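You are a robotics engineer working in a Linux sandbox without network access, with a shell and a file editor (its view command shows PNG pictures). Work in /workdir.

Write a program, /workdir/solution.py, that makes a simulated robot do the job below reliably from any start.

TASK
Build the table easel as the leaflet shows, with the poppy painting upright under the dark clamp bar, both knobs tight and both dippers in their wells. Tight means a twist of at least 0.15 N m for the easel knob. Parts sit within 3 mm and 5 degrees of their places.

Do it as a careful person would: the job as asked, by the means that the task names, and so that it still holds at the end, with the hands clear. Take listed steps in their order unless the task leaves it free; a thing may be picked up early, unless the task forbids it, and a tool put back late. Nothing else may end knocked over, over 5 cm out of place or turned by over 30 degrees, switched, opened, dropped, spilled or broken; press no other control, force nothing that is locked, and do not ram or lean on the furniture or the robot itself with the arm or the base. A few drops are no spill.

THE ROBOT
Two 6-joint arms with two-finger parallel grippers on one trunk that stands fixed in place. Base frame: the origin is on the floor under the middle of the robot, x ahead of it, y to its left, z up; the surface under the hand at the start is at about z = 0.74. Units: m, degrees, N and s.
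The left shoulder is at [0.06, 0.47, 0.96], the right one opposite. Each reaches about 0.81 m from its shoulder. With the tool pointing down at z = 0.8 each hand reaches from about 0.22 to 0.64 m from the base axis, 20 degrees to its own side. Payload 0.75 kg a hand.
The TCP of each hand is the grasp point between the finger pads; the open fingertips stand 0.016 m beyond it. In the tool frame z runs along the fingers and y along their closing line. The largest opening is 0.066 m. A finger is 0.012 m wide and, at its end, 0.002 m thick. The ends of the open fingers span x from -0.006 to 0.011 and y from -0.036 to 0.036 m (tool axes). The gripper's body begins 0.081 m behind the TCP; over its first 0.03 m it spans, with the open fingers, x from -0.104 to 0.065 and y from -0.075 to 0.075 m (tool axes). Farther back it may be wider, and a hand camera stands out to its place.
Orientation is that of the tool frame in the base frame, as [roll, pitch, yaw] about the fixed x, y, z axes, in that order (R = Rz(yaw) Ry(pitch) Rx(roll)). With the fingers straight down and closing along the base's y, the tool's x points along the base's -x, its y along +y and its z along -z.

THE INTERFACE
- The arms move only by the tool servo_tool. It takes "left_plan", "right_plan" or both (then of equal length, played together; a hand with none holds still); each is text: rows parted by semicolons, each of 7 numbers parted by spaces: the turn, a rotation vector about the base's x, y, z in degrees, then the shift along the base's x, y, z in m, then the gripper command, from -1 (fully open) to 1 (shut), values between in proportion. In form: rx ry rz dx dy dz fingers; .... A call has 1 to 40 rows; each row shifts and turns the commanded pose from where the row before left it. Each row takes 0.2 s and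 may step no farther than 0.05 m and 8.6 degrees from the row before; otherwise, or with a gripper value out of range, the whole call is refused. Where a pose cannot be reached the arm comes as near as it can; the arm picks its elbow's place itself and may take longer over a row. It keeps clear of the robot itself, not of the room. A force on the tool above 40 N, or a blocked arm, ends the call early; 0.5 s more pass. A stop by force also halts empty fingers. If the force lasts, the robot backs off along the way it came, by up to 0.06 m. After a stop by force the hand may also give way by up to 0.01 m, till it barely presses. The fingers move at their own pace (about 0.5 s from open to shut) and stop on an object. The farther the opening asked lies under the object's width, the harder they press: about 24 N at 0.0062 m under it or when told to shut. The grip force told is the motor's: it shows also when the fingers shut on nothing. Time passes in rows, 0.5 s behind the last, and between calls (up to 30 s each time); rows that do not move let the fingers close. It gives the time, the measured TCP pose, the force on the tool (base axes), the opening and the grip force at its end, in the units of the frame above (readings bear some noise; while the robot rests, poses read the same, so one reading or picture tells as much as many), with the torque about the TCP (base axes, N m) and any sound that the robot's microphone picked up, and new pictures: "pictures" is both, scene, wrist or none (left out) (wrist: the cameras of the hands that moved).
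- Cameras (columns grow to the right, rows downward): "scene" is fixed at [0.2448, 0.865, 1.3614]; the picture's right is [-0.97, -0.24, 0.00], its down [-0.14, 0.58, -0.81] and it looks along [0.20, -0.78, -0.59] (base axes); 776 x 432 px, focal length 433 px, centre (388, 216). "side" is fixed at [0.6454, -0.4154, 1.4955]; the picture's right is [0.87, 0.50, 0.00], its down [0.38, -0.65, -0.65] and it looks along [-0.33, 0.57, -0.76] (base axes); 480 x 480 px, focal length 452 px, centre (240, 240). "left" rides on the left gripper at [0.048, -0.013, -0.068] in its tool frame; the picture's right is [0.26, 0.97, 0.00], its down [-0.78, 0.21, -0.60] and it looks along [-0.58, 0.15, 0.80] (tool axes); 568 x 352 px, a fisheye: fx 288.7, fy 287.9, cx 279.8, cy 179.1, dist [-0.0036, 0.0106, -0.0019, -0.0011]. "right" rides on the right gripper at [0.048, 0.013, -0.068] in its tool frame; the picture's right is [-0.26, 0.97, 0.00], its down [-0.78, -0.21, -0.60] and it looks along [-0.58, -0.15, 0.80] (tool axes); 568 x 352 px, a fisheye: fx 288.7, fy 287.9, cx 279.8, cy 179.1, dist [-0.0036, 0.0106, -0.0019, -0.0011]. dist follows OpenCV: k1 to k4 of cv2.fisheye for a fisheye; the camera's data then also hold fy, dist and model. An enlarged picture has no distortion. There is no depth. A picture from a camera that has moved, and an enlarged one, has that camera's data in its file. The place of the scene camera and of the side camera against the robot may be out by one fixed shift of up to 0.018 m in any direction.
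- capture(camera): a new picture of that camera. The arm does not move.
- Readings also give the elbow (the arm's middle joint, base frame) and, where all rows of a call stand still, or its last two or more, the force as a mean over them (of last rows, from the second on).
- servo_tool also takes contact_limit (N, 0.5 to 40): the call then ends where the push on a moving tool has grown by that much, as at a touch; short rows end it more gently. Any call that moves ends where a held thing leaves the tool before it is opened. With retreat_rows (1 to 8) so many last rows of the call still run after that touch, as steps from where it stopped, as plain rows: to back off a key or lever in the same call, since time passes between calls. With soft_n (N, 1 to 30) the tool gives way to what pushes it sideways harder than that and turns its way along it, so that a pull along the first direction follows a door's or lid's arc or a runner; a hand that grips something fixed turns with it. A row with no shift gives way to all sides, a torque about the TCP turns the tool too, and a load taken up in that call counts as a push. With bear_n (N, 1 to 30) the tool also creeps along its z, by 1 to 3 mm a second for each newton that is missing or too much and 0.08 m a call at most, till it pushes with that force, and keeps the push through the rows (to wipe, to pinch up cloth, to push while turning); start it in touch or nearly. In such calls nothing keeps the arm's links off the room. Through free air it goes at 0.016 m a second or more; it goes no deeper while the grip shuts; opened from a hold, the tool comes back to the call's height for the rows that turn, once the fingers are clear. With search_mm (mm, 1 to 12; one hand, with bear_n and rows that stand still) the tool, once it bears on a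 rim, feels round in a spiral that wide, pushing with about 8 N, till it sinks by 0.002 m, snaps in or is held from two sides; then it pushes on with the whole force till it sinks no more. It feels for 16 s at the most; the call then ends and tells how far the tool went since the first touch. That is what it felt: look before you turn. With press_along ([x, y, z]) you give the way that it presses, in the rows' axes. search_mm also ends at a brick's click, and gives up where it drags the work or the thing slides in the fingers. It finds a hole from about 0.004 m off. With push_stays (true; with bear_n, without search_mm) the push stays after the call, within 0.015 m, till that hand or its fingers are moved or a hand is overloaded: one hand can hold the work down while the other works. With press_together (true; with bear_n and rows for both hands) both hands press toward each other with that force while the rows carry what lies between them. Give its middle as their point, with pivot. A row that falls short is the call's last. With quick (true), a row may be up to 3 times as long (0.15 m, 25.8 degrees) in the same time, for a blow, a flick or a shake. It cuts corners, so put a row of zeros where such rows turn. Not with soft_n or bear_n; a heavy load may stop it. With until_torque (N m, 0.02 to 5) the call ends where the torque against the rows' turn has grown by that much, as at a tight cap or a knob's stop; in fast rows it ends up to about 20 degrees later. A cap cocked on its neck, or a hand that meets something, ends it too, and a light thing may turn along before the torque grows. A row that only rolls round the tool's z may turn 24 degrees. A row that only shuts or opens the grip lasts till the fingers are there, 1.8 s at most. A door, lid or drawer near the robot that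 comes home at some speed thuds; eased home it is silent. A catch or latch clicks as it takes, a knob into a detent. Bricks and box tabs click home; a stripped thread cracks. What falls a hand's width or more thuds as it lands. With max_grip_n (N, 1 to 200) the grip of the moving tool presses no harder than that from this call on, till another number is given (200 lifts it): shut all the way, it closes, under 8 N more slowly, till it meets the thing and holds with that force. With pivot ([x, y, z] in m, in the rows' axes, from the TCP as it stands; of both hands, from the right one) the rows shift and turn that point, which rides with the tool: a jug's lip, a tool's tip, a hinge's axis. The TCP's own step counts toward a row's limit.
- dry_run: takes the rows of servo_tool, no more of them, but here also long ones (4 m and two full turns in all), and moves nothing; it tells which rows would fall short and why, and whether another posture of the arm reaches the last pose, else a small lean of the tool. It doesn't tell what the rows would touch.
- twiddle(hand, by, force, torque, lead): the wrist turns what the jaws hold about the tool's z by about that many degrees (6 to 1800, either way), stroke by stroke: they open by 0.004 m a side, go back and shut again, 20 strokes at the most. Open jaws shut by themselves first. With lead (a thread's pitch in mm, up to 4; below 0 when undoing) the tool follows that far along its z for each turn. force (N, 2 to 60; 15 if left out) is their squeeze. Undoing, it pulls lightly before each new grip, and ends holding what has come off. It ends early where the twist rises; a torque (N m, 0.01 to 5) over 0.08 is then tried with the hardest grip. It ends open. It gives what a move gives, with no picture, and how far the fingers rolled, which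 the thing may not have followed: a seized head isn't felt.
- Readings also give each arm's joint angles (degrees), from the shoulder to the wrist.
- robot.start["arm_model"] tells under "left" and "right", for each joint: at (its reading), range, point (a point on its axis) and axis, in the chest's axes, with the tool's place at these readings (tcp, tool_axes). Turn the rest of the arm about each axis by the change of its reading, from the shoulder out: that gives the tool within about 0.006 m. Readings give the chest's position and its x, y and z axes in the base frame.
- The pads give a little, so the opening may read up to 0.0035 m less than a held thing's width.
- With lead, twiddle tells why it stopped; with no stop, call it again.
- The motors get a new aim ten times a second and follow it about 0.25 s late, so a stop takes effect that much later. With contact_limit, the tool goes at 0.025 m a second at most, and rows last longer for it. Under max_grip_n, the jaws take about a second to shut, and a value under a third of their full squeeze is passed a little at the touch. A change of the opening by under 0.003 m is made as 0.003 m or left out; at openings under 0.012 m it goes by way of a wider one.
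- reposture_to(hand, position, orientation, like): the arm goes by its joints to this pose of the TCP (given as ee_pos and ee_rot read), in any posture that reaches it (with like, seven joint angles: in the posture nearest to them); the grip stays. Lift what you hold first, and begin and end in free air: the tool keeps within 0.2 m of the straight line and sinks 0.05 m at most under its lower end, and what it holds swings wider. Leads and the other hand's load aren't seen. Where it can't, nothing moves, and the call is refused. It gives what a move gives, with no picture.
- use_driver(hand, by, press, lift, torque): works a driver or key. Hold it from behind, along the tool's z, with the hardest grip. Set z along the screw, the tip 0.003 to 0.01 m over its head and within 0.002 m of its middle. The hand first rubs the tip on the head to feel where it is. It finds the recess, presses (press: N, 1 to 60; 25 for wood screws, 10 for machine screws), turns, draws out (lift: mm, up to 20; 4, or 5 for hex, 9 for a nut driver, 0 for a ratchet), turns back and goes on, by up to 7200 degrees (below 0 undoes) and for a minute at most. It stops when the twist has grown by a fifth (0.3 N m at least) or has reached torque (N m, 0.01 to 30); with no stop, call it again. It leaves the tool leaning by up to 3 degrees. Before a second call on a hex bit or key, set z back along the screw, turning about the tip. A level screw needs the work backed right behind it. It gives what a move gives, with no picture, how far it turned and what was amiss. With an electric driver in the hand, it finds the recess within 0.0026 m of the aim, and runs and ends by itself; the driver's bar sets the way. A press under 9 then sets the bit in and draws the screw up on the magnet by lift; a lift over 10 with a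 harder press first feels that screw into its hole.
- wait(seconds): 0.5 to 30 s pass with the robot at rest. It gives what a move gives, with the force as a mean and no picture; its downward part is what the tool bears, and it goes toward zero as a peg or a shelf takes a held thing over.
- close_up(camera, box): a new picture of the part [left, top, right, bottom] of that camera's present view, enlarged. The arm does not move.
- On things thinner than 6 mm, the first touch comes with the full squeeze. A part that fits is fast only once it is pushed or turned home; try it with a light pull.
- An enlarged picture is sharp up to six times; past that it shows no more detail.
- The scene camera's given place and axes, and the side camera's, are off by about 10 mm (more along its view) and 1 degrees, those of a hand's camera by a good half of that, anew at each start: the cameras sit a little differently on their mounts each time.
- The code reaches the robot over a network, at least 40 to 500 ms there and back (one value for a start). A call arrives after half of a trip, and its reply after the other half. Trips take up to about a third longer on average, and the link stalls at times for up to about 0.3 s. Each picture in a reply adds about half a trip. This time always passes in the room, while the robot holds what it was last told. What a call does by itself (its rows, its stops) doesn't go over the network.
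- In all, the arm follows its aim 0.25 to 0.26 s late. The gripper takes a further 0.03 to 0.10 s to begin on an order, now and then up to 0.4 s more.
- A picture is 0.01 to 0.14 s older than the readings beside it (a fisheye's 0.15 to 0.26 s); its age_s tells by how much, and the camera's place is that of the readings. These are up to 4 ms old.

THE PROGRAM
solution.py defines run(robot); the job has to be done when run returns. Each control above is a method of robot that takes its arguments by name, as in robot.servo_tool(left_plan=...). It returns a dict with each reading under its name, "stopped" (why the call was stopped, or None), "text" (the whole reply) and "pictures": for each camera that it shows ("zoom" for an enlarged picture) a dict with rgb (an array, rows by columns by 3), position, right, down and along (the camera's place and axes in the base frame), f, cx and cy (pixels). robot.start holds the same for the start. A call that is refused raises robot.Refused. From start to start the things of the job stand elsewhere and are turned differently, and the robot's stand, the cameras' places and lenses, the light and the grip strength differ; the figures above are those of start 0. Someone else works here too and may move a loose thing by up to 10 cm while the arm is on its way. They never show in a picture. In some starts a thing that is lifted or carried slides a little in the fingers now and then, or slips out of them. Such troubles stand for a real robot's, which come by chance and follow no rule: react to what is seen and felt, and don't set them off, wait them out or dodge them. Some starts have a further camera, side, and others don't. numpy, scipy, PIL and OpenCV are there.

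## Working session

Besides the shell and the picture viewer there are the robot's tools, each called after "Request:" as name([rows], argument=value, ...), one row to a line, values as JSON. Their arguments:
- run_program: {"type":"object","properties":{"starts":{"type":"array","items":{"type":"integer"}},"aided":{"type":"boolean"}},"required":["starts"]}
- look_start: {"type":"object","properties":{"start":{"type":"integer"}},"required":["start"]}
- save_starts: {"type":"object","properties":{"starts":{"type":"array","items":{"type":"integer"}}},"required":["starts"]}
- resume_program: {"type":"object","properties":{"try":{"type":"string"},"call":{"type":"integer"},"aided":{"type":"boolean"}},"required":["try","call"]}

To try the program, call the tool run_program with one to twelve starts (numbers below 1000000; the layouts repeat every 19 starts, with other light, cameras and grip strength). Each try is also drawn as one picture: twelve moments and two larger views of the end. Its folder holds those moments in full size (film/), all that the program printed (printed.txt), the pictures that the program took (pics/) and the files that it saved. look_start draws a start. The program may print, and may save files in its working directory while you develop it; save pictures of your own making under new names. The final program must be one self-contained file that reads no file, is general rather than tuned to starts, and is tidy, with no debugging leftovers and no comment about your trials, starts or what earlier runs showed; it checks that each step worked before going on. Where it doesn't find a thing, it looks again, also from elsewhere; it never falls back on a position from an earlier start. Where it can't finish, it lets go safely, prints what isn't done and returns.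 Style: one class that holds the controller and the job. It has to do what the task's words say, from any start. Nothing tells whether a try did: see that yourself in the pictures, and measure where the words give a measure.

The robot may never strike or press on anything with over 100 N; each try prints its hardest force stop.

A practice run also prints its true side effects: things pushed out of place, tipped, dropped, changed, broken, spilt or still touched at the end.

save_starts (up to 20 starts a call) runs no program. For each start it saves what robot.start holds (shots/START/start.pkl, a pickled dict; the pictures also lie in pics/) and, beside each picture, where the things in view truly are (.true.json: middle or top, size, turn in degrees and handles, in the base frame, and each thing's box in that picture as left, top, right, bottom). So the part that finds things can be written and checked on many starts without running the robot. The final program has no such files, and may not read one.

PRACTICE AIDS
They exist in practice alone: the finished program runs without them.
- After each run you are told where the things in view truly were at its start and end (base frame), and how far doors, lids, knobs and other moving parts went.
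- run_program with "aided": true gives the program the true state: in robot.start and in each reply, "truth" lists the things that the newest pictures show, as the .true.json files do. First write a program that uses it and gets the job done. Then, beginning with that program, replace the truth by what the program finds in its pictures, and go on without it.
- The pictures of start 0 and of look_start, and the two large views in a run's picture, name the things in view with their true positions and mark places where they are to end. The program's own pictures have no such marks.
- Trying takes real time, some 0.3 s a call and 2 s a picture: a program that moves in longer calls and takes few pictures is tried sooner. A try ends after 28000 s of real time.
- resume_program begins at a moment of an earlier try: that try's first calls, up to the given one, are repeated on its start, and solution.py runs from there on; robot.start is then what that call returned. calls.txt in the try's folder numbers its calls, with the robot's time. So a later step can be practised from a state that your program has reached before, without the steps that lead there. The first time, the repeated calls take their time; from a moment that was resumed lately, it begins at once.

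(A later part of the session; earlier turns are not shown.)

```bash
cd /workdir; cat src/60_motion.py src/65_planning.py
```

```text
    # ------------------------------------------------------------ planning moves

    def postures(self, hand, tools):
        """The joint angles for tool poses in the world, and the margin (about millimetres) left to the arm's limits."""
        flanges = inverse(self.place(hand + ' shoulder')) @ tools @ self.relative(hand + ' flange', hand)
        q, slack = solve_arm(hand, flanges)
        return q, np.minimum(slack - 8, 3 * joint_room(q - self.arms[hand].offsets))

    def tool_at(self, hand, q):
        return self.place(hand + ' shoulder') @ links(hand, q)[3] @ self.relative(hand, hand + ' flange')

    def own_frames(self, hand):
        return [name for name in self.frames if hand in self.lineage(name)]

    def hand_solids(self, hand, opening=None):
        """The gripper in the tool's frame: with the given opening and empty, or as it is and with its load."""
        arm = self.arms[hand]
        half = (arm.opening if opening is None else opening) / 2
        parts = [(np.eye(4), hand + ' palm'), (shift(y=half), 'finger+'), (shift(y=-half), 'finger-')]
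        if arm.load and opening is None:
            parts.append((self.frames[arm.load].T, self.frames[arm.load].kind))
        return np.concatenate([carried(T, MODELS[kind].solids) for T, kind in parts])

    def obstacles(self, but):
        return np.concatenate([self.all_solids(but), self.keep_out])

    def room(self, hand, q, avoid=None):
        """The clearance of the arm and its load in each posture."""
        moving = np.concatenate([carried(self.tool_at(hand, q), self.hand_solids(hand)), self.arm_solids(hand, q)[:, 1:]], 1)
        fixed = self.obstacles(self.own_frames(hand))
        return clearance(moving, fixed if avoid is None else np.concatenate([fixed, avoid]))

    def swept(self, hand, tools):
        """The room that the arm and its load take in these tool poses."""
        parts = carried(tools, self.hand_solids(hand)), self.arm_solids(hand, self.postures(hand, tools)[0])
        return np.concatenate(parts, 1).reshape(-1, 8, 3)

    def between(self, hand, start, goal, spacing):
        """Postures from one to the other, so close that no point of the hand moves much more than the spacing."""
        corners = apply(self.tool_at(hand, np.linspace(start, goal, 8)), 130 * np.r_[np.eye(3), -np.eye(3)])
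        length = np.linalg.norm(np.diff(corners, axis=0), axis=2).sum(0).max()
        return np.linspace(start, goal, int(max(length / spacing, np.abs(goal - start).max() * 2 / spacing)) + 2)

    def route(self, hand, goal, margin, widening, tilt, direct):
        """Waypoints to the goal that keep a margin to everything; at the ends it may be less, but it has to widen
        from there. A load leans by no more than the tilt beyond what it does at the ends."""
        ends = np.array([self.joints(hand), goal])
        end_room, end_tools = self.room(hand, ends), self.tool_at(hand, ends)
        load = self.arms[hand].load
        up = self.frames[load].T[:3, 2] if load else np.zeros(3)
        lowest = np.cos(min(np.arccos(np.clip(end_tools[:, 2, :3] @ up, -1, 1)).max() + tilt * DEG, np.pi))

        def allowed(q):
            tools = self.tool_at(hand, q)
            away = np.linalg.norm(tools[:, None, :3, 3] - end_tools[:, :3, 3], axis=2)
            need = np.minimum(margin, (end_room - 2 + widening * away).min(1))
            return (self.room(hand, q) >= need) & (tools[:, 2, :3] @ up >= lowest)

        def passable(start, end):
            q = self.between(hand, start, end, 14)
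            return allowed(q[::4]).all() and allowed(q).all()

        if end_room[1] < -1:
            return None
        if direct and passable(*ends):
            return list(ends)
        share = np.clip(self.random.uniform(-.3, 1.3, (400, 1)), 0, 1)
        stray = self.random.normal([0, -.6, -.2, 0, 0, 0], 1, (400, 6)) * self.random.uniform(.3, 1.5, (400, 1))
        vias = ends[0] + share * (ends[1] - ends[0]) + stray * [14, 18, 14, 25, 18, 25]
        vias = vias[(joint_room(vias - self.arms[hand].offsets) > 0) & (vias[:, 2] > 36)]
        vias = vias[np.argsort(np.linalg.norm((vias[:, None] - ends) * [2, 2, 2, 1, 1, .7], axis=2).sum(1))]
        exits, slack = self.postures(hand, np.concatenate([
            shift(z=rise) @ end_tools @ shift(z=-back) for rise, back in ((0, 50), (50, 0), (40, 40), (0, 110), (110, 0), (90, 90))]))
        vias, trees = np.r_[exits[slack > 0], vias], ([[ends[0]]], [[ends[1]]])
        for via in vias[allowed(vias)][:90]:
            reached = [next((path + [via] for path in tree[:1] + sorted(tree[1:], key=lambda p: np.abs(p[-1] - via).sum())[:2]
                             if passable(path[-1], via)), None) for tree in trees]
            if all(reached):
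                return reached[0] + reached[1][-2::-1]
            for tree, path in zip(trees, reached):
                tree += [path] if path else []
        return None

    # ------------------------------------------------------------ moving

    def send(self, hand, aims, touching=False, gone=np.zeros(6)):
        """Plays joint aims as rows; gone is how far each joint goes since it last turned. In free air, whatever lag friction
        does not explain is taken as the aim's own error and so made good by the next move. Tells whether all rows ran."""
        arm, complete = self.arms[hand], True
        for start in range(0, len(aims), 40):
            tools = links(hand, np.array([arm.aim, *aims[start:start + 40]]))[3]
            rows = [np.r_[step_between(a, b) / [1, 1, 1, 1000, 1000, 1000], 1 - 2 * arm.asked / FULL_OPENING]
                    for a, b in zip(tools, tools[1:])]
            plan = '; '.join(' '.join(f'{value:.6f}' for value in row) for row in rows)
            reply = self.note(self.robot.servo_tool(**{hand + '_plan': plan}))
            arm.aim = aims[start:start + 40][-1]
            complete = not reply['stopped'] and 'as far as the arm can' not in reply['text']
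            if not complete:
                arm.aim = arm.read + np.mean(dead_band(hand, arm.read), 0)
            self.check_hold(hand)
            if not complete:
                break
        if not touching:
            sliding = np.where(complete & (np.abs(gone) > .6), np.copysign(np.inf, gone), 0)
            explained = arm.read + np.clip(arm.aim - arm.read + sliding, *dead_band(hand, arm.read))
            arm.aim, arm.made_good = explained, arm.made_good + arm.aim - explained
        return complete

    def follow(self, hand, path, touching=False):
        """Goes through the postures, one a row, with the aim of each joint ahead by its friction."""
        arm, aims, gone = self.arms[hand], [], np.zeros(6)
        path = np.asarray(path) - arm.offsets
        lead = np.clip(arm.aim - arm.read, *dead_band(hand, arm.read))
        ahead = path[np.minimum(np.arange(len(path) - 1) + 3, len(path) - 1)]
        for here, there, change in zip(path, path[1:], ahead - path[:-1]):
            low, high = dead_band(hand, here)
            before, lead = lead, np.where(change > .05, high, np.where(change < -.05, low, lead))
            if not aims and np.abs(lead - before).max() > .4:
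                aims.append(here + lead)
            aims.append(there + lead)
            gone = np.where((there - here) * gone < 0, 0, gone) + there - here
        while True:
            chain = np.array([arm.aim, *aims])
            tools = links(hand, chain)[3]
            steps = np.array([step_between(a, b) for a, b in zip(tools, tools[1:])])
            long = np.flatnonzero((np.linalg.norm(steps[:, :3], axis=1) > 8.4) | (np.linalg.norm(steps[:, 3:], axis=1) > 48))
            if not len(long):
                return self.send(hand, aims, touching, gone)
            aims = list(np.insert(aims, long, (chain[long] + chain[long + 1]) / 2, 0))

    def travel(self, hand, goal):
        """Goes to a posture by a clear route, easing in and out of each leg. If stopped, it goes back and round."""
        for direct in (True, False):
            cares = ((25 if direct else 45, .35, 25), (20, .12, 25), (25, .2, 180), (10, .05, 180))
            waypoints = next(filter(None, (self.route(hand, goal, *care, direct) for care in cares)), None)
            if waypoints is None:
                return False
            path, stride = [waypoints[0]], {None: 18, 'base': 8}.get(self.arms[hand].load, 14)
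            for start, end in zip(waypoints, waypoints[1:]):
                fine, k = self.between(hand, start, end, 2), 0
                while k < len(fine) - 1:
                    k = min(k + int(min(stride, 3 + min(k, len(fine) - k) / 2)), len(fine) - 1)
                    path.append(fine[k])
            if self.follow(hand, path + [goal]):
                return True
            reached = np.argmin(np.abs(np.array(path) - self.joints(hand)).max(1))
            self.follow(hand, [self.joints(hand), *path[:max(reached, 1)][:-6:-1]])
        return False

    def move_to(self, hand, tool):
        require(self.travel(hand, self.postures(hand, tool)[0]), f'the {hand} arm found no clear way')

    def glide(self, hand, goal, pace=8., touching=False):
        """Moves the tool along a straight line, by so many millimetres a row."""
        start = self.place(hand)
        step = step_between(start, goal)
        rows = int(max(np.linalg.norm(step[3:]), 3 * np.linalg.norm(step[:3])) / pace) + 1
        path, margin = self.postures(hand, np.array([blend(start, goal, share) for share in np.linspace(0, 1, rows + 1)]))
        if margin[1:].min() < min(margin[0], -5) - 1 or np.abs(np.diff(path, axis=0)).max() > 45:
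            return False
        return self.follow(hand, path, touching)

    def settle(self, hand, name, goal, tolerance, tries=9):
        """Brings the tool, or a thing that it holds, to within a tolerance for each turn and shift of the goal.
        If much lag has to be made good, something is in the way, and the arm stops pushing."""
        arm = self.arms[hand]
        arm.made_good = np.zeros(6)
        for _ in range(tries):
            if np.all(np.abs(untwist(inverse(goal) @ self.place(name))) <= tolerance):
                return True
            if not self.glide(hand, goal @ self.relative(hand, name), 5):
                break
            if np.linalg.norm((links(hand, arm.read + arm.made_good)[3] - links(hand, arm.read)[3])[:3, 3]) > 9:
                arm.aim = arm.aim + arm.made_good
                self.glide(hand, self.place(hand), touching=True)
                break
        return np.all(np.abs(untwist(inverse(goal) @ self.place(name))) <= 2 * np.asarray(tolerance))

    def set_fingers(self, hand, opening):
        arm = self.arms[hand]
        arm.asked = min(opening, FULL_OPENING)
        self.send(hand, [arm.aim] * 2, touching=True)

    def park(self, hand, posture=PARKED):
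        return np.abs(self.joints(hand) - posture).max() < 5 or self.travel(hand, posture)

    # ------------------------------------------------------------ planning grips

    def scenery(self, but=()):
        """Everything but the arms, their loads and the named things."""
        return self.obstacles([*but, *(name for hand in HANDS for name in self.own_frames(hand))])

    def reach_for(self, hand, tools):
        """How easily the arm makes each run of tool poses (first axis): at most 1, and 0 if it can't."""
        q, margin = self.postures(hand, tools)
        return np.sqrt(np.clip(np.minimum(margin.min(0), 70 - np.abs(np.diff(q, axis=0)).max((0, -1))) / 40, 0, 1))

    def room_for(self, hand, tools, openings, fixed, wanted=True):
        """How freely the open gripper passes through each run of tool poses: at most 1, and 0 if it can't."""
        room, openings = np.zeros(tools.shape[1:-2]), np.minimum(openings, FULL_OPENING)
        for opening in np.unique(openings):
            chosen = np.broadcast_to(wanted & (openings == opening), room.shape).copy()
            room[chosen] = 1
            for run in tools:
                if chosen.any():
                    gaps = clearance(carried(run[chosen], self.hand_solids(hand, opening)), fixed, 7.)
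                    room[chosen] = np.clip((gaps - 1.5) / 5.5, 0, room[chosen])
                    chosen &= room > 0
        return room

    @staticmethod
    def runs(tools, *lifts):
        """The poses that the tool passes as it comes to each of these, and as it moves on by each lift."""
        return np.array([tools @ shift(z=-BACK_OFF), tools @ shift(z=-BACK_OFF / 2), tools, *(shift(*lift) @ tools for lift in lifts)])

    def seat_runs(self, kind, seat, grips):
        part = PARTS[kind]
        return self.runs(seat @ part.twins[:, None] @ grips, *np.outer([.25, .6, 1], (part.entry + HOVER) * seat[:3, 2]))

    @staticmethod
    def merit(reach, room):
        return np.where((reach > 0) & (room > 0), reach + room / 2, -np.inf)

    def rate(self, hand, tools, openings, fixed):
        """The merit of each run of tool poses: at most 1.5, and minus infinity if it can't be made."""
        reach = self.reach_for(hand, tools)
        room = self.room_for(hand, tools, openings, fixed, reach > 0)
        if room.any():
            forearms = self.arm_solids(hand, self.postures(hand, tools[::2, room > 0])[0])[:, :, -1].swapaxes(0, 1)
            room[room > 0] *= ramp(clearance(forearms, fixed), 10, 30)
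        return self.merit(reach, room)

    def rate_taking(self, hand, name, gone=(), place=None):
        """The merit of each skew, twin and grip for taking a thing up. Ways that were tried before count less."""
        kind, place = self.frames[name].kind, self.place(name) if place is None else place
        part, fixed = PARTS[kind], np.r_[self.scenery([name, *gone]), carried(place, MODELS[kind].solids)]
        tools = place @ part.twins[:, None] @ part.poses
        worn = sum(.6 * np.exp(-np.linalg.norm(tails(tools) - tail, axis=-1) / 50) for tail in self.tried[name, hand])
        merits = np.full((len(SKEWS),) + tools.shape[:2], -np.inf)
        for merit, skew in zip(merits, SKEWS):
            able = part.skews >= abs(skew)
            if able.any():
                runs = self.runs(tools[:, able] @ skewed(skew), LIFT * Z)
                merit[:, able] = self.rate(hand, runs, part.widths[able] + GAP + abs(skew) / 3, fixed) - abs(skew) / 40
        return merits - worn

    def strokes(self, hand, name, seat, grips):
        """How far the hand can turn a knob on its stud clockwise, starting from each twin with each grip."""
        part = PARTS['knob']
        tools = seat @ part.twins[:, None] @ grips
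        q = self.postures(hand, tools)[0]
        usable = self.rate(hand, np.array([tools, shift(*THREAD_RISE * seat[:3, 2]) @ tools]), part.widths[0] + GAP, self.scenery([name])) > .9
        linked = usable & np.roll(usable, 1, 0) & (np.abs(q - np.roll(q, 1, 0)).max(-1) < 45)
        return AROUND[1] * np.cumprod([np.roll(linked, k, 0) for k in range(14)], 0).sum(0)

    def plan_strokes(self, name, seat):
        """The hand, the grip and the angles with which a knob is best screwed down."""
        part, plans = PARTS['knob'], []
        for hand in HANDS:
            strokes = self.strokes(hand, name, seat, part.poses)
            middles = (AROUND[:, None] - strokes // 2) // AROUND[1] % len(AROUND)
            entries = self.rate(hand, self.runs(seat @ part.twins[:, None] @ part.poses), part.widths + GAP, self.scenery([name]))
            merit = np.take_along_axis(entries, middles, 0) / 3 - 2 * part.costs - 150 / np.maximum(strokes, 1)
            twin, grip = np.unravel_index(np.argmax(merit), merit.shape)
            plans.append(Record(hand=hand, grip=part.twins[twin] @ part.poses[grip], stroke=strokes[twin, grip], merit=merit[twin, grip],
                                middle=-((AROUND[twin] - AROUND[middles[twin, grip]]) % 360)))
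        best = max(plans, key=lambda plan: plan.merit)
        return best if best.merit > -9 else None

    def rate_seating(self, hand, name, seat, grips, widths):
        """The merit of each twin and grip for bringing a thing down into a seat, given in the world."""
        kind = self.frames[name].kind
        seat = seat @ THREAD_START if kind == 'knob' else seat
        merit = self.rate(hand, self.seat_runs(kind, seat, grips), widths + GAP, self.scenery([name]))
        if kind == 'knob':
            strokes = self.strokes(hand, name, seat, grips)
            return np.where(strokes >= FIRST_STROKE, merit - 40 / np.maximum(strokes, 1), -np.inf)
        return merit

    def rate_grips(self, hand, name, seat):
        part = PARTS[self.frames[name].kind]
        return self.rate_seating(hand, name, seat, part.poses, part.widths).max(0) - part.costs

    def rate_sites(self, sites):
        """The merit of building the rest with the base at each of these poses."""
        built = np.r_[MODELS['base'].solids, FLOOR]
        total, gone = np.zeros(len(sites)), []
        for kind, seats in SEATS.items():
            part, names, merits = PARTS[kind], self.named(kind, ['table']), []
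            takes = [{hand: self.rate_taking(hand, name, gone).max((0, 1)) for hand in HANDS} for name in names]
            bodies = carried(seats, MODELS[kind].solids)
            for k, seat in enumerate(seats):
                tools, puts = self.seat_runs(kind, seat, part.poses), {}
                for hand in HANDS:
                    room = self.room_for(hand, tools, part.widths + GAP, np.concatenate([built, *np.delete(bodies, k, 0)]))
                    reach = np.zeros((len(sites),) + room.shape)
                    reach[:, room > 0] = [self.reach_for(hand, site @ tools[[0, 2, -1]][:, room > 0]) for site in sites]
                    puts[hand] = np.sort(self.merit(reach, room), 1)[:, -6 if kind == 'knob' else -1] - part.costs
                merits.append([np.max([np.maximum(np.minimum(puts[hand], take[hand] + .3), puts[hand] - HANDOVER_COST * (
                    1 if len(part.twins) < 6 and take[OTHER[hand]].max() > -np.inf else 2.5)).max(1) for hand in HANDS], 0) for take in takes])
            merits = np.maximum(merits, -10)
            total += np.maximum(np.trace(merits), np.trace(merits[::-1]))
            built, gone = np.concatenate([built, *bodies]), gone + names
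        return total

    def plan_handover(self, giver, name, grip, width, wanted):
        """Where the giver should hold out a thing and how the other hand should take it, best first.
        Wanted is the merit of each grip for what the taker has to do next."""
        taker, part, body = OTHER[giver], PARTS[self.frames[name].kind], MODELS[self.frames[name].kind].solids
        tools = self.runs(part.twins[:, None] @ part.poses)
        giving = np.concatenate([body, *carried(self.runs(grip), self.hand_solids(giver, min(width + GAP, FULL_OPENING)))])
        room = self.room_for(taker, tools, part.widths + GAP, giving, wanted > -np.inf)
        twins, grips = np.nonzero(room > .6)
        count, fixed = 1500, self.scenery([name])
        tilts = self.random.uniform(0, 45, count) * self.random.integers(0, 2, count)
        places = (shift(*self.random.uniform([230, -260, 850], [540, 260, 1150], (count, 3)).T) @ turn(Z, self.random.uniform(0, 360, count))
                  @ turn(X, tilts) @ turn(Z, self.random.uniform(0, 360, count)) @ shift(*-body.mean((0, 1))))
        usable = np.flatnonzero(self.reach_for(giver, self.runs(places @ grip)) > .6)
        usable = usable[clearance(np.concatenate([carried(places[usable], giving), self.arm_solids(
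            giver, self.postures(giver, places[usable] @ grip)[0])[:, 1:]], 1), fixed) > 25]
        if not len(usable) or not len(grips):
            return
        reach = self.reach_for(taker, places[usable, None] @ tools[::2, None, twins, grips])
        merit = np.where(reach > .6, reach / 2 + wanted[grips] - tilts[usable, None] / 90, -np.inf)
        for _ in range(40):
            m, g = np.unravel_index(np.argmax(merit), merit.shape)
            if merit[m, g] == -np.inf:
                return
            place, run = places[usable[m]], places[usable[m]] @ tools[:, twins[g], grips[g]]
            arms = self.arm_solids(taker, self.postures(taker, run)[0])[:, 1:], self.arm_solids(giver, self.postures(giver, place @ grip)[0])
            hands = carried(run, self.hand_solids(taker, FULL_OPENING)), carried(place, giving)
            if min(clearance(hands[0], np.r_[fixed, arms[1]]).min(), clearance(arms[0], np.r_[fixed, arms[1], hands[1]]).min()) > 20:
                yield Record(name=name, hand=taker, skew=0, grip=tools[2, twins[g], grips[g]], width=part.widths[grips[g]],
                             place=place, merit=merit[m, g])
                merit[:, g] = -np.inf
            merit[m] = -np.inf

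    def plan_passing(self, giver, name, grip, width, puts):
        """The next handover on the way to a grip that can seat the thing: to the other hand, or there and back."""
        taker, part = OTHER[giver], PARTS[self.frames[name].kind]
        plan = next(self.plan_handover(giver, name, grip, width, puts[taker]), None)
        if plan is None and puts[giver].max() > -np.inf:
            outward = np.linalg.norm(tails(part.poses) - tails(grip), axis=1) / 150 - part.costs
            for there in islice(self.plan_handover(giver, name, grip, width, outward), 6):
                back = next(self.plan_handover(taker, name, there.grip, there.width, puts[giver]), None)
                if back:
                    there.merit = back.merit - HANDOVER_COST
                    return there
        return plan

    def plan_standing(self, hand, name, grip, width, tilts, count=400):
        """Free poses in which the hand can leave a thing, and their merits. Best is a board, far from other parts."""
        body, fixed = MODELS[self.frames[name].kind], self.scenery([name])
        stances = tilts[self.random.integers(len(tilts), size=count)] @ shift(*-body.middle)
        x, y, yaw = self.random.uniform([-1, -1, 0], [1, 1, 360], (count, 3)).T
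        stances = shift(z=-carried(stances, body.solids)[..., 2].min((1, 2))) @ turn(Z, yaw) @ stances
        places = np.concatenate([self.place(board) @ shift(100 * x, 135 * y, BOARD_TOP) @ stances for board in BOARDS]
                                + [self.bench() @ shift(150 * x, 135 * y) @ stances])
        places = places[clearance(carried(shift(z=12) @ places, body.solids), fixed) > 9]
        eases = self.rate(hand, self.runs(shift(z=2.5) @ places @ grip, LIFT * Z), width + GAP, fixed)
        places, eases = places[eases > .3], eases[eases > .3]
        parts = np.concatenate([self.solids(other) for other in self.things() if other != name and other not in BOARDS])
        aside = np.abs(apply(inverse(self.bench()), places[:, :3, 3])[:, 0])
        return places, eases + clearance(carried(places, body.solids), parts, 50.) / 50 + ramp(aside, 140, 200) - 2

    def plan_relay(self, giver, name, grip, width, puts):
        """Where to stand a thing so that it can be taken anew with a grip that can seat it."""
        kind = self.frames[name].kind
        part, rests, relays = PARTS[kind], LOOKS[kind].rests[:None if kind == 'knob' else 1], []
        places, eases = self.plan_standing(giver, name, grip, width, np.concatenate(rests[:, None] @ part.twins))
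        if kind == 'painting' or not len(places):
            return None
        eases += places[:, 2, :3] @ rests[0, 2, :3] - 1
        places, eases = places[np.argsort(-eases)[:80]], -np.sort(-eases)[:80]
        tools = self.runs(places[:, None, None] @ part.twins[::len(part.twins) // 12 + 1, None] @ part.poses)[::2]
        hopes = eases + np.max([(self.merit(self.reach_for(hand, tools), 1) + puts[hand]).max((1, 2)) for hand in HANDS], 0)
        for k in np.argsort(-hopes)[:6]:
            again = max((self.rate_taking(hand, name, place=places[k]) + puts[hand]).max() for hand in HANDS)
            relays.append(Record(place=places[k], merit=again + eases[k] - 2))
        best = max(relays, key=lambda relay: relay.merit)
        return best if best.merit > -np.inf else None

    def ways_to_take(self, names, puts):
        """The best way to take one of the things straight to its goal, and some easy ways that are unlike each other."""
        part, ways, unlike = PARTS[self.frames[names[0]].kind], [], []
        for name, hand in product(names, HANDS):
            takes = self.rate_taking(hand, name) + self.random.uniform(0, .1, len(part.costs))
            for g in np.flatnonzero(takes.max((0, 1)) > -np.inf):
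                skew, twin = np.unravel_index(np.argmax(takes[..., g]), takes.shape[:2])
                ways.append(Record(name=name, hand=hand, skew=SKEWS[skew], grip=part.twins[twin] @ part.poses[g], width=part.widths[g],
                                   ease=takes[skew, twin, g] - part.costs[g] / 2, merit=takes[skew, twin, g] + puts[hand][g]))
        best = max(ways, key=lambda way: way.merit, default=None)
        while ways and len(unlike) < 8:
            gaps = [min([200] + [np.linalg.norm(tails(way.grip) - tails(other.grip)) for other in unlike]) for way in ways]
            unlike.append(ways.pop(np.argmax([way.ease + gap / 200 for way, gap in zip(ways, gaps)])))
        return best, unlike

    def plan_detour(self, ways, detour, cost, puts):
        """The best of some ways to take a thing, where its grip has to be changed on the way, or None."""
        plans = [(way, detour(way.hand, way.name, way.grip, way.width, puts)) for way in ways]
        return max((Record(**{**vars(way), 'merit': way.ease + plan.merit - .5 - cost}) for way, plan in plans if plan),
                   key=lambda way: way.merit, default=None)

    def plan_fetch(self, names, seat):
        """Which of the things to take for a seat, with which hand and how."""
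        puts = {hand: self.rate_grips(hand, names[0], seat) for hand in HANDS}
        best, ways = self.ways_to_take(names, puts)
        if best is None or max(merits.max() for merits in puts.values()) == -np.inf:
            return None
        for detour, cost, count in ((self.plan_passing, HANDOVER_COST, 8), (self.plan_relay, RELAY_COST, 4)):
            if best.merit < 3 - 2 * cost:
                best = max(best, self.plan_detour(ways[:count], detour, cost, puts) or best, key=lambda way: way.merit)
        return best if best.merit > -np.inf else None
```

View /workdir/runs/050_start81/film.png

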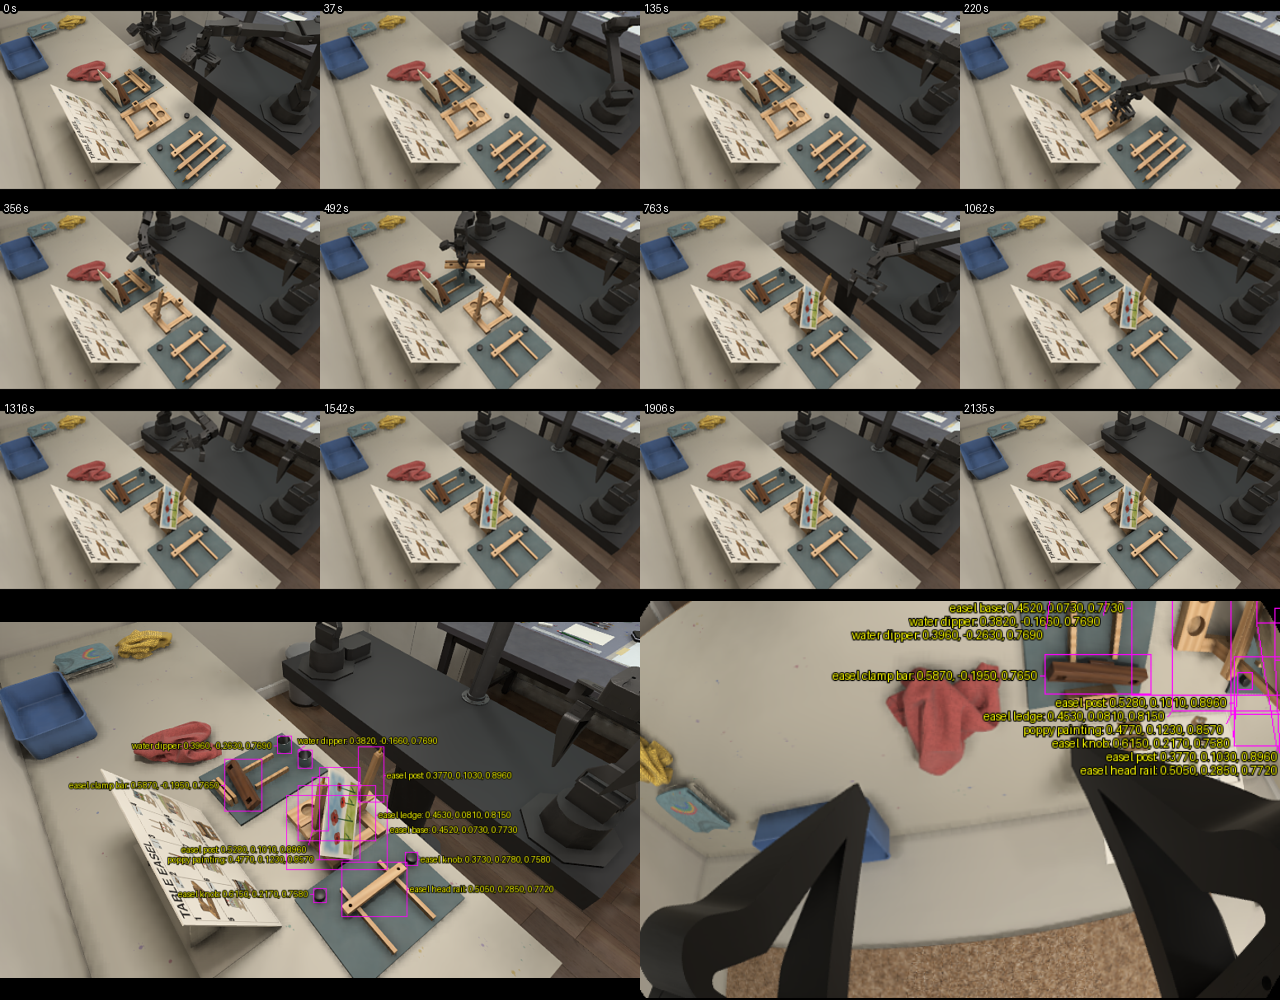

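View /workdir/runs/050_start84/film.png

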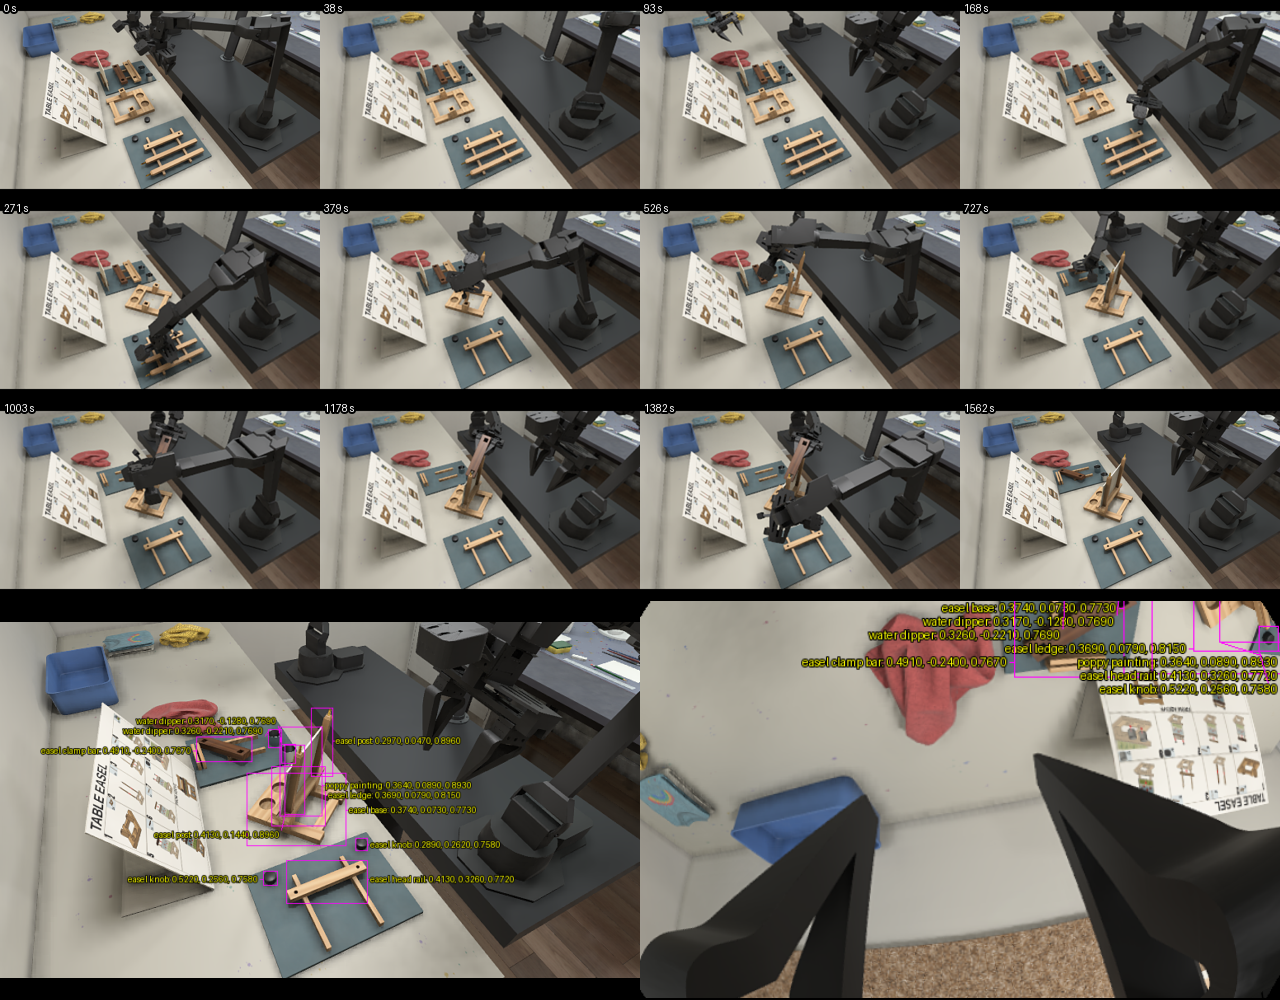

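```bash
cd /workdir; ls runs/050_start81/pics | wc -l; ls runs/050_start81/pics | grep png | tr '\n' ' ' | head -c 3000; echo; head -c 1500 runs/050_start81/calls.txt; ls runs/050_start81
```

```text
506
000_left.png 000_right.png 000_scene.png 000_side.png 003_left.png 007_left.png 010_left.png 016_right.png 020_right.png 023_right.png 028_scene.png 030_side.png 032_zoom.png 035_zoom.png 037_zoom.png 039_zoom.png 041_zoom.png 044_zoom.png 048_left.png 052_left.png 058_right.png 062_right.png 069_left.png 073_left.png 077_left.png 081_left.png 086_left.png 093_left.png 100_left.png 103_left.png 108_left.png 112_left.png 115_left.png 119_left.png 126_left.png 132_left.png 135_left.png 142_left.png 144_zoom.png 147_left.png 149_zoom.png 154_left.png 156_zoom.png 158_left.png 160_zoom.png 164_right.png 168_right.png 170_left.png 172_zoom.png 187_left.png 189_zoom.png 194_left.png 196_zoom.png 205_zoom.png 210_left.png 214_left.png 218_left.png 220_zoom.png 223_left.png 225_zoom.png 230_left.png 232_zoom.png 234_left.png 236_zoom.png 240_zoom.png 243_zoom.png 247_left.png 249_zoom.png 263_left.png 265_zoom.png 271_left.png 273_zoom.png 281_right.png 286_right.png 291_right.png 296_right.png 299_right.png 303_right.png 307_left.png 310_left.png 316_left.png 322_left.png 326_left.png 328_left.png 331_zoom.png 334_zoom.png 336_left.png 351_left.png 356_left.png 365_left.png 373_right.png 378_right.png 381_right.png 385_right.png 387_zoom.png 389_zoom.png 393_right.png 395_zoom.png 397_zoom.png 401_right.png 403_zoom.png 406_zoom.png 410_right.png 412_zoom.png 414_zoom.png 418_right.png 420_zoom.png 422_zoom.png 426_left.png 429_zoom.png 431_zoom.png 434_left.png 436_zoom.png 438_zoom.png 443_left.png 449_zoom.png 451_zoom.png 453_zoom.png 455_zoom.png 457_zoom.png 459_zoom.png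 468_zoom.png 470_zoom.png 472_zoom.png 474_zoom.png 476_zoom.png 478_zoom.png 481_left.png 486_left.png 491_right.png 494_right.png 500_left.png 504_left.png 509_right.png 513_right.png 517_left.png 520_left.png 524_right.png 528_right.png 532_left.png 536_left.png 540_right.png 545_right.png 551_zoom.png 553_zoom.png 555_zoom.png 557_zoom.png 559_zoom.png 561_zoom.png 564_left.png 568_left.png 572_right.png 576_right.png 580_left.png 583_left.png 588_right.png 592_right.png 597_left.png 600_left.png 605_right.png 609_right.png 613_left.png 617_left.png 623_right.png 627_right.png 633_zoom.png 635_zoom.png 637_zoom.png 639_zoom.png 641_zoom.png 643_zoom.png 646_left.png 651_left.png 656_right.png 659_right.png 663_left.png 666_left.png 670_right.png 674_right.png 678_left.png 681_left.png 685_right.png 689_right.png 695_left.png 699_left.png 704_right.png 708_right.png 715_zoom.png 718_zoom.png 720_zoom.png 722_zoom.png 724_zoom.png 726_zoom.png 729_left.png 732_left.png 736_right.png 740_right.png 745_left.png 748_left.png 753_right.png 756_right.png 760_left.png 764_left.png 769_right.png 773_right.png 778_left.png 781_left.png 785_right.png 788_right.png 794_zoom.png 796_zoom.png 798_zoom.png 800_zoom.png 802_zoom.png 804_zoom.png 807_left.png 810_left.png 815_right.png 819_right.png 824_left.png 828_left.png 833_right.png 837_right.png 842_left.png 845_left.png 849_right.png 8
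1 1.1 s servo_tool
2 2.2 s wait
3 2.4 s capture
4 3.9 s servo_tool
5 5.0 s wait
6 5.2 s capture
7 6.6 s servo_tool
8 7.8 s wait
9 8.0 s capture
10 14.4 s servo_tool
11 15.8 s servo_tool
12 16.9 s servo_tool
13 18.1 s wait
14 18.2 s capture
15 19.7 s servo_tool
16 20.9 s wait
17 21.1 s capture
18 22.5 s servo_tool
19 23.7 s wait
20 23.8 s capture
21 27.9 s servo_tool
22 29.9 s servo_tool
23 31.1 s wait
24 31.2 s capture
25 32.6 s wait
26 32.8 s capture
27 35.3 s wait
28 35.5 s close_up
29 37.0 s wait
30 37.2 s close_up
31 38.6 s wait
32 38.8 s close_up
33 40.1 s wait
34 40.3 s close_up
35 41.7 s wait
36 41.9 s close_up
37 43.2 s wait
38 43.4 s close_up
39 70.8 s servo_tool
40 72.0 s wait
41 72.2 s capture
42 79.0 s servo_tool
43 80.2 s wait
44 80.4 s capture
45 85.5 s servo_tool
46 89.4 s servo_tool
47 90.6 s wait
48 90.8 s capture
49 96.8 s servo_tool
50 97.9 s wait
51 98.1 s capture
52 103.7 s servo_tool
53 135.0 s servo_tool
54 140.5 s servo_tool
55 141.7 s wait
56 141.8 s capture
57 144.1 s servo_tool
58 145.2 s wait
59 145.4 s capture
60 147.0 s servo_tool
61 148.3 s servo_tool
62 149.5 s wait
63 149.7 s capture
64 153.1 s servo_tool
65 154.2 s wait
66 154.4 s capture
67 163.9 s servo_tool
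68 165.6 s servo_tool
69 166.8 s wait
70 167.0 s capture
71 169.4 s servo_tool
72 171.3 s servo_tool
73 172.6 s servo_tool
74 175.3 s servo_tool
75 176.5 s wait
76 176.7 s capture
77 208.1 s servo_tool
78 216.8 s servo_tool
79 219.6 s servo_tool
80 220.7 s wait
81 220.9 s capture
82 222calls.txt
film
film.png
pics
printed.txt
solution.py
```

```bash
cd /workdir; cat src/35_parts.py; cat tools/montage.py; cat dev/aid.py
```

```text
# ---------------------------------------------------------------- how each part is held and where it goes

def pinches(width, cost, x=0., y=0., z=0., facing=(0, 180), tilt=0., depth=12., skew=0):
    """Tool poses in a part's frame, for all combinations of the values. The fingertips reach depth past the
    point and close along the y axis, turned by facing about z; the tool leans by tilt about the closing line.
    Skew is the greatest angle by which the fingers may be out of square with the part as they take it up."""
    x, y, z, facing, tilt, depth = grid(*map(np.atleast_1d, (x, y, z, facing, tilt, depth)))
    poses = shift(x, y, z) @ turn(Z, facing) @ turn(Y, tilt) @ turn(X, 180) @ shift(-3, 0, depth - 16)
    return Record(poses=poses, widths=width + 0. * x, skews=skew + 0 * x, costs=cost(Record(x=x, z=z, tilt=abs(tilt))) + 0 * x)


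def part(*grips, twins=(0,), entry=0., engaged=25., presses=(3, 6, 9)):
    """Twins are the turns about z that leave a part the same. Entry is the height over its seat at which it starts to
    go in; from engaged on it may be let go. Presses are the depths aimed for below the seat to get it home."""
    return Record(**{key: np.concatenate([getattr(g, key) for g in grips]) for key in ('poses', 'widths', 'skews', 'costs')},
                  twins=turn(Z, twins), entry=entry, engaged=engaged, presses=presses)


def skewed(degrees):
    return shift(z=10) @ turn(X, degrees) @ shift(z=-10)


def tails(tools):
    """A point behind each tool pose, by which grips are told apart."""
    return tools[..., :3, 3] - 100 * tools[..., :3, 2]


AROUND = np.arange(24) * 15
LEANS = np.arange(-60, 61, 10)
SKEWS = (0, -10, 10, -16, 16, -22, 22)
STUD_START = POST_LENGTH - SOCKET_DEPTH
STUD_END = STUD_TIP - SOCKET_DEPTH
CLAMP_LEVEL = LEDGE_THICKNESS + PAINTING_HEIGHT

PARTS = {
    'base': part(pinches(32, lambda g: g.tilt / 100, x=[-POST_X, POST_X], y=-24, z=14, facing=[90, 270], tilt=LEANS, depth=8),
                 pinches(60.8, lambda g: g.tilt / 100, y=-74.6, z=14, tilt=LEANS, depth=8)),
    'post': part(pinches(16, lambda g: abs(g.z - 125) / 100, z=[100, 125, 150, 175], facing=0,
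                         tilt=[sign * t for sign in (1, -1) for t in range(40, 121, 10)], depth=10),
                 twins=(0, 90, 180, 270), entry=SOCKET_DEPTH),
    'ledge': part(pinches(46.2, lambda g: abs(g.x) / 200, x=[-102, -92, -50, -25, 0, 25, 50, 92, 102], y=-6.9, z=8, tilt=LEANS, depth=8),
                  entry=STUD_END),
    'painting': part(pinches(4, lambda g: abs(g.x) / 150, x=np.arange(-45, 46, 15), z=140, tilt=LEANS, depth=10, skew=10),
                     pinches(4, lambda g: abs(g.x) / 150 + .3, x=np.arange(-40, 41, 20), z=147, tilt=LEANS, depth=6, skew=22),
                     *(pinches(4, lambda g: .4, x=96 * side, z=[65, 90, 115], facing=facing, depth=7, skew=22,
                               tilt=np.arange(30, 111, 10) * side * (1 if facing == 0 else -1))
                       for side, facing in product((1, -1), (0, 180))),
                     entry=10, engaged=5, presses=(2,)),
    'clamp bar': part(pinches(40.2, lambda g: abs(g.x) / 200 + (g.z - 11) / 20, x=np.arange(-84, 85, 21), y=-3.9, z=[11, 17],
                              tilt=LEANS, depth=8, skew=22), entry=STUD_END - CLAMP_LEVEL),
    'head rail': part(pinches(24, lambda g: abs(g.x) / 200, x=np.arange(-80, 81, 20), z=8, facing=0, tilt=LEANS, depth=6),
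                      twins=(0, 180), entry=STUD_END - STUD_START, engaged=14),
    'knob': part(pinches(27.6, lambda g: g.tilt / 80, z=15, facing=0, tilt=LEANS[2:-2], depth=11.5),
                 pinches(27.6, lambda g: .8, z=12, facing=0, tilt=[-90, -70, -50, -45, -40, 40, 45, 50, 70, 90], depth=6.5),
                 twins=AROUND, entry=STUD_END - STUD_START - HEAD_THICKNESS),
    'dipper': part(pinches(40, lambda g: g.tilt / 100, z=30, facing=0, tilt=LEANS, depth=9), twins=AROUND, entry=12, engaged=3.7, presses=(3, 6)),
}
SEATS = {
    'post': MAST @ shift([POST_X, -POST_X], 0, -SOCKET_DEPTH),
    'ledge': MAST[None],
    'painting': MAST @ shift(0, [-11], LEDGE_THICKNESS),
    'clamp bar': MAST @ shift(z=[CLAMP_LEVEL]),
    'head rail': MAST @ shift(z=[STUD_START]),
    'knob': MAST @ shift([POST_X, -POST_X], 0, STUD_START + HEAD_THICKNESS),
    'dipper': WELLS,
}
HOSTS = {kind: 'base' if kind in ('post', 'dipper') else 'mast' for kind in SEATS}


import sys, cv2, numpy as np
def montage(files, out, cols=3, scale=1.0, labels=None):
    ims=[cv2.imread(f) if isinstance(f,str) else f for f in files]
    ims=[cv2.resize(i,None,fx=scale,fy=scale,interpolation=cv2.INTER_AREA if scale<1 else cv2.INTER_CUBIC) for i in ims]
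    h=max(i.shape[0] for i in ims); w=max(i.shape[1] for i in ims)
    rows=(len(ims)+cols-1)//cols
    M=np.zeros((rows*h,cols*w,3),np.uint8)
    for k,i in enumerate(ims):
        r,c=divmod(k,cols)
        M[r*h:r*h+i.shape[0],c*w:c*w+i.shape[1]]=i
        t=labels[k] if labels else (files[k].split('/')[-1][:-4] if isinstance(files[k],str) else str(k))
        cv2.putText(M,t,(c*w+4,r*h+14),cv2.FONT_HERSHEY_SIMPLEX,0.45,(0,255,255),1)
    cv2.imwrite(out,M)
if __name__=='__main__':
    montage(sys.argv[4:],sys.argv[1],int(sys.argv[2]),float(sys.argv[3]))
import pickle,sys,time,os,glob
os.environ.setdefault('OMP_NUM_THREADS','1'); os.environ.setdefault('OPENBLAS_NUM_THREADS','1')
from easel import *
np.set_printoptions(suppress=True,precision=2,linewidth=200)
cv2.setNumThreads(1)
def load(f): return pickle.load(open(f,'rb'))
def truth_poses(truth):
    out={};n={}
    for t in truth:
        m=t['name']
        if 'centre' not in t or 'size' not in t: continue
        c=np.array(t['centre'])*1000; fl=lambda z,*o: shift(c[0],c[1],z)@turn(Z,t.get('yaw',0))@shift(*o)
        if 'base' in m: k,T='base',fl(740)
        elif 'board' in m: k,T=('right board' if t['size'][2]>.03 else 'left board'),fl(740)
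        elif 'post' in m: k,T='post',fl(c[2])@turn(X,-90)@shift(z=-130)
        elif 'head' in m: k,T='head rail',fl(c[2]-7)
        elif 'ledge' in m: k,T='ledge',fl(c[2]-11,0,7,0)
        elif 'clamp' in m: k,T='clamp bar',fl(c[2])@turn(X,-t['tilt'])@shift(0,4,-6.3)
        elif 'knob' in m: k,T='knob',fl(c[2]-9)
        elif 'dipper' in m: k,T='dipper',fl(c[2]-20)
        elif 'poppy' in m: k,T='painting',fl(c[2]-75)
        else: continue
        n[k]=n.get(k,0)+1
        out[k+(' %d'%n[k] if k in('post','knob','dipper') else '')]=(k,T)
    return out
def seed_truth(b,truth,noise=0):
    for name,(k,T) in truth_poses(truth).items():
        d=spread([0,0,2],[5,5,0]) if 'board' in k or k=='base' else spread([2,1,1],[4,.3,4],(0,0,130)) [[1,0,2,3,4,5]][:,[1,0,2,3,4,5]]*0+spread([.2,1.5,.3],[4,.3,4],(0,0,130)) if k=='post' else spread([6 if k=='clamp bar' else .5,.3,2],[4,4,.4+2*(k=='clamp bar')])
        if noise: T=T@twist(b.random.multivariate_normal(np.zeros(6),d)*noise)
        b.add(name,'table',inverse(b.place('table'))@T,d,k)
def draw(b,v,names,scale=1.):
    im=cv2.resize(cv2.cvtColor(v.picture['rgb'],cv2.COLOR_RGB2BGR),None,fx=scale,fy=scale,interpolation=cv2.INTER_CUBIC)
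    for n in names:
        l=b.outline_in(v,n)
        if not len(l.uv): continue
        off,st=edges_across(v.tones,l,4); hit=(st*np.exp(-.5*(off/np.maximum(.25*l.scale,.8)[:,None])**2)).max(1)>.2
        for u,h in zip(l.uv,hit): cv2.circle(im,tuple(int(x) for x in (u*scale-.5)*16),20,(0,220,0) if h else (0,0,255),-1,cv2.LINE_AA,4)
    return im
sys.path.insert(0,'/workdir/tools')
from montage import montage
COL=[(255,0,0),(0,160,0),(0,0,255),(200,0,200),(0,160,200),(0,0,0)]
def plot(series,xl,yl,w=250,h=220,title='',gx=1,gy=.5,lines=False):
    im=np.full((h,w,3),255,np.uint8); f=lambda x,y:(int((x-xl[0])/(xl[1]-xl[0])*w),int(h-(y-yl[0])/(yl[1]-yl[0])*h))
    for x in np.arange(np.ceil(xl[0]/gx),xl[1]/gx)*gx: cv2.line(im,f(x,yl[0]),f(x,yl[1]),(220,)*3 if x else (150,)*3)
    for y in np.arange(np.ceil(yl[0]/gy),yl[1]/gy)*gy: cv2.line(im,f(xl[0],y),f(xl[1],y),(220,)*3 if y else (150,)*3)
    for k,(xs,ys) in enumerate(series):
        p=[f(x,y) for x,y in zip(xs,ys)]
        for a in p: cv2.circle(im,a,2,COL[k%6],-1)
        if lines and p: cv2.polylines(im,[np.array(p)],False,COL[k%6])
    cv2.putText(im,title,(3,12),0,.4,(0,0,0)); cv2.rectangle(im,(0,0),(w-1,h-1),(0,0,0)); return im
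class Counter:
    def __init__(s,robot,n=0): s.r=robot; s.n=n; s.start=robot.start; s.Refused=robot.Refused
    def __getattr__(s,k):
        f=getattr(s.r,k)
        def g(**kw):
            r=f(**kw); s.n+=1
            odd=[l for l in r['text'].split('\n') if (':' not in l[:22] and 'joints allow' not in l and 'hardest press' not in l or 'as far as' in l or 'sound' in l or 'hear' in l) and k in('servo_tool','wait')]
            if r.get('stopped') or 'as far as' in r['text'] or 'leant' in r['text'] or any(w in r['text'] for w in('thud','crack','click','sound')): print('  !! call',s.n,k,r.get('stopped'),[l for l in odd if l!=r.get('stopped')])
            return r
        return g
class Debug(EaselBuilder):
    keep=True
    def __init__(s,robot,ckpt=None):
        if ckpt:
            s.__dict__.update(load(ckpt)); s.robot=Counter(robot,s.calls); s.note(robot.start)
            for a in s.arms.values(): a.marks=getattr(a,'marks',None); a.skewed=getattr(a,'skewed',None); a.made_good=np.zeros(6)
        else: super().__init__(Counter(robot))
        s.cur=None
    def checkpoint(s,tag):
        s.flush(); s.calls=s.robot.n; d={k:v for k,v in s.__dict__.items() if k not in('robot','reply','cur','record')}
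        pickle.dump(d,open(f'ck_{tag}.pk','wb')); print(f'== {tag} call {s.calls} t={s.reply["time_s"]:.0f} cpu={time.process_time():.0f}')
    def flush(s):
        if s.cur and s.keep:
            v,im,tags=s.cur
            for i,t in enumerate(tags): cv2.putText(im,t,(3,26+12*i),0,.4,(0,0,255))
            cv2.imwrite('v%04d_%s.jpg'%(v.n,v.camera),im)
        s.cur=None
    def view(s,camera,picture):
        s.flush(); v=super().view(camera,picture); v.n=s.robot.n; s.cur=(v,cv2.cvtColor(picture['rgb'],cv2.COLOR_RGB2BGR),[]); return v
    def align(s,v,name,*a,**k):
        r=super().align(v,name,*a,**k)
        if s.cur and s.cur[0] is v and r is not None and s.keep:
            s.cur[2].append('%s %.2f'%(name,r)); l=s.outline_in(v,name)
            for u in l.uv: cv2.circle(s.cur[1],tuple(int(x) for x in (u-.5)*16),16,(0,220,0) if r>=.6 else (0,0,255),-1,cv2.LINE_AA,4)
        return r
    def truth(s,*words):
        r=s.robot.capture(camera='scene')
        for t in r.get('truth',[]):
            if any(w in t['name'] for w in words): print('   truth',{k:v for k,v in t.items() if k!='size'})
def sd(C): return np.sqrt(np.diag(C))
def offline(ck):
    b=Debug.__new__(Debug); b.__dict__.update(load(ck)); b.cur=None; b.keep=False; return b
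```

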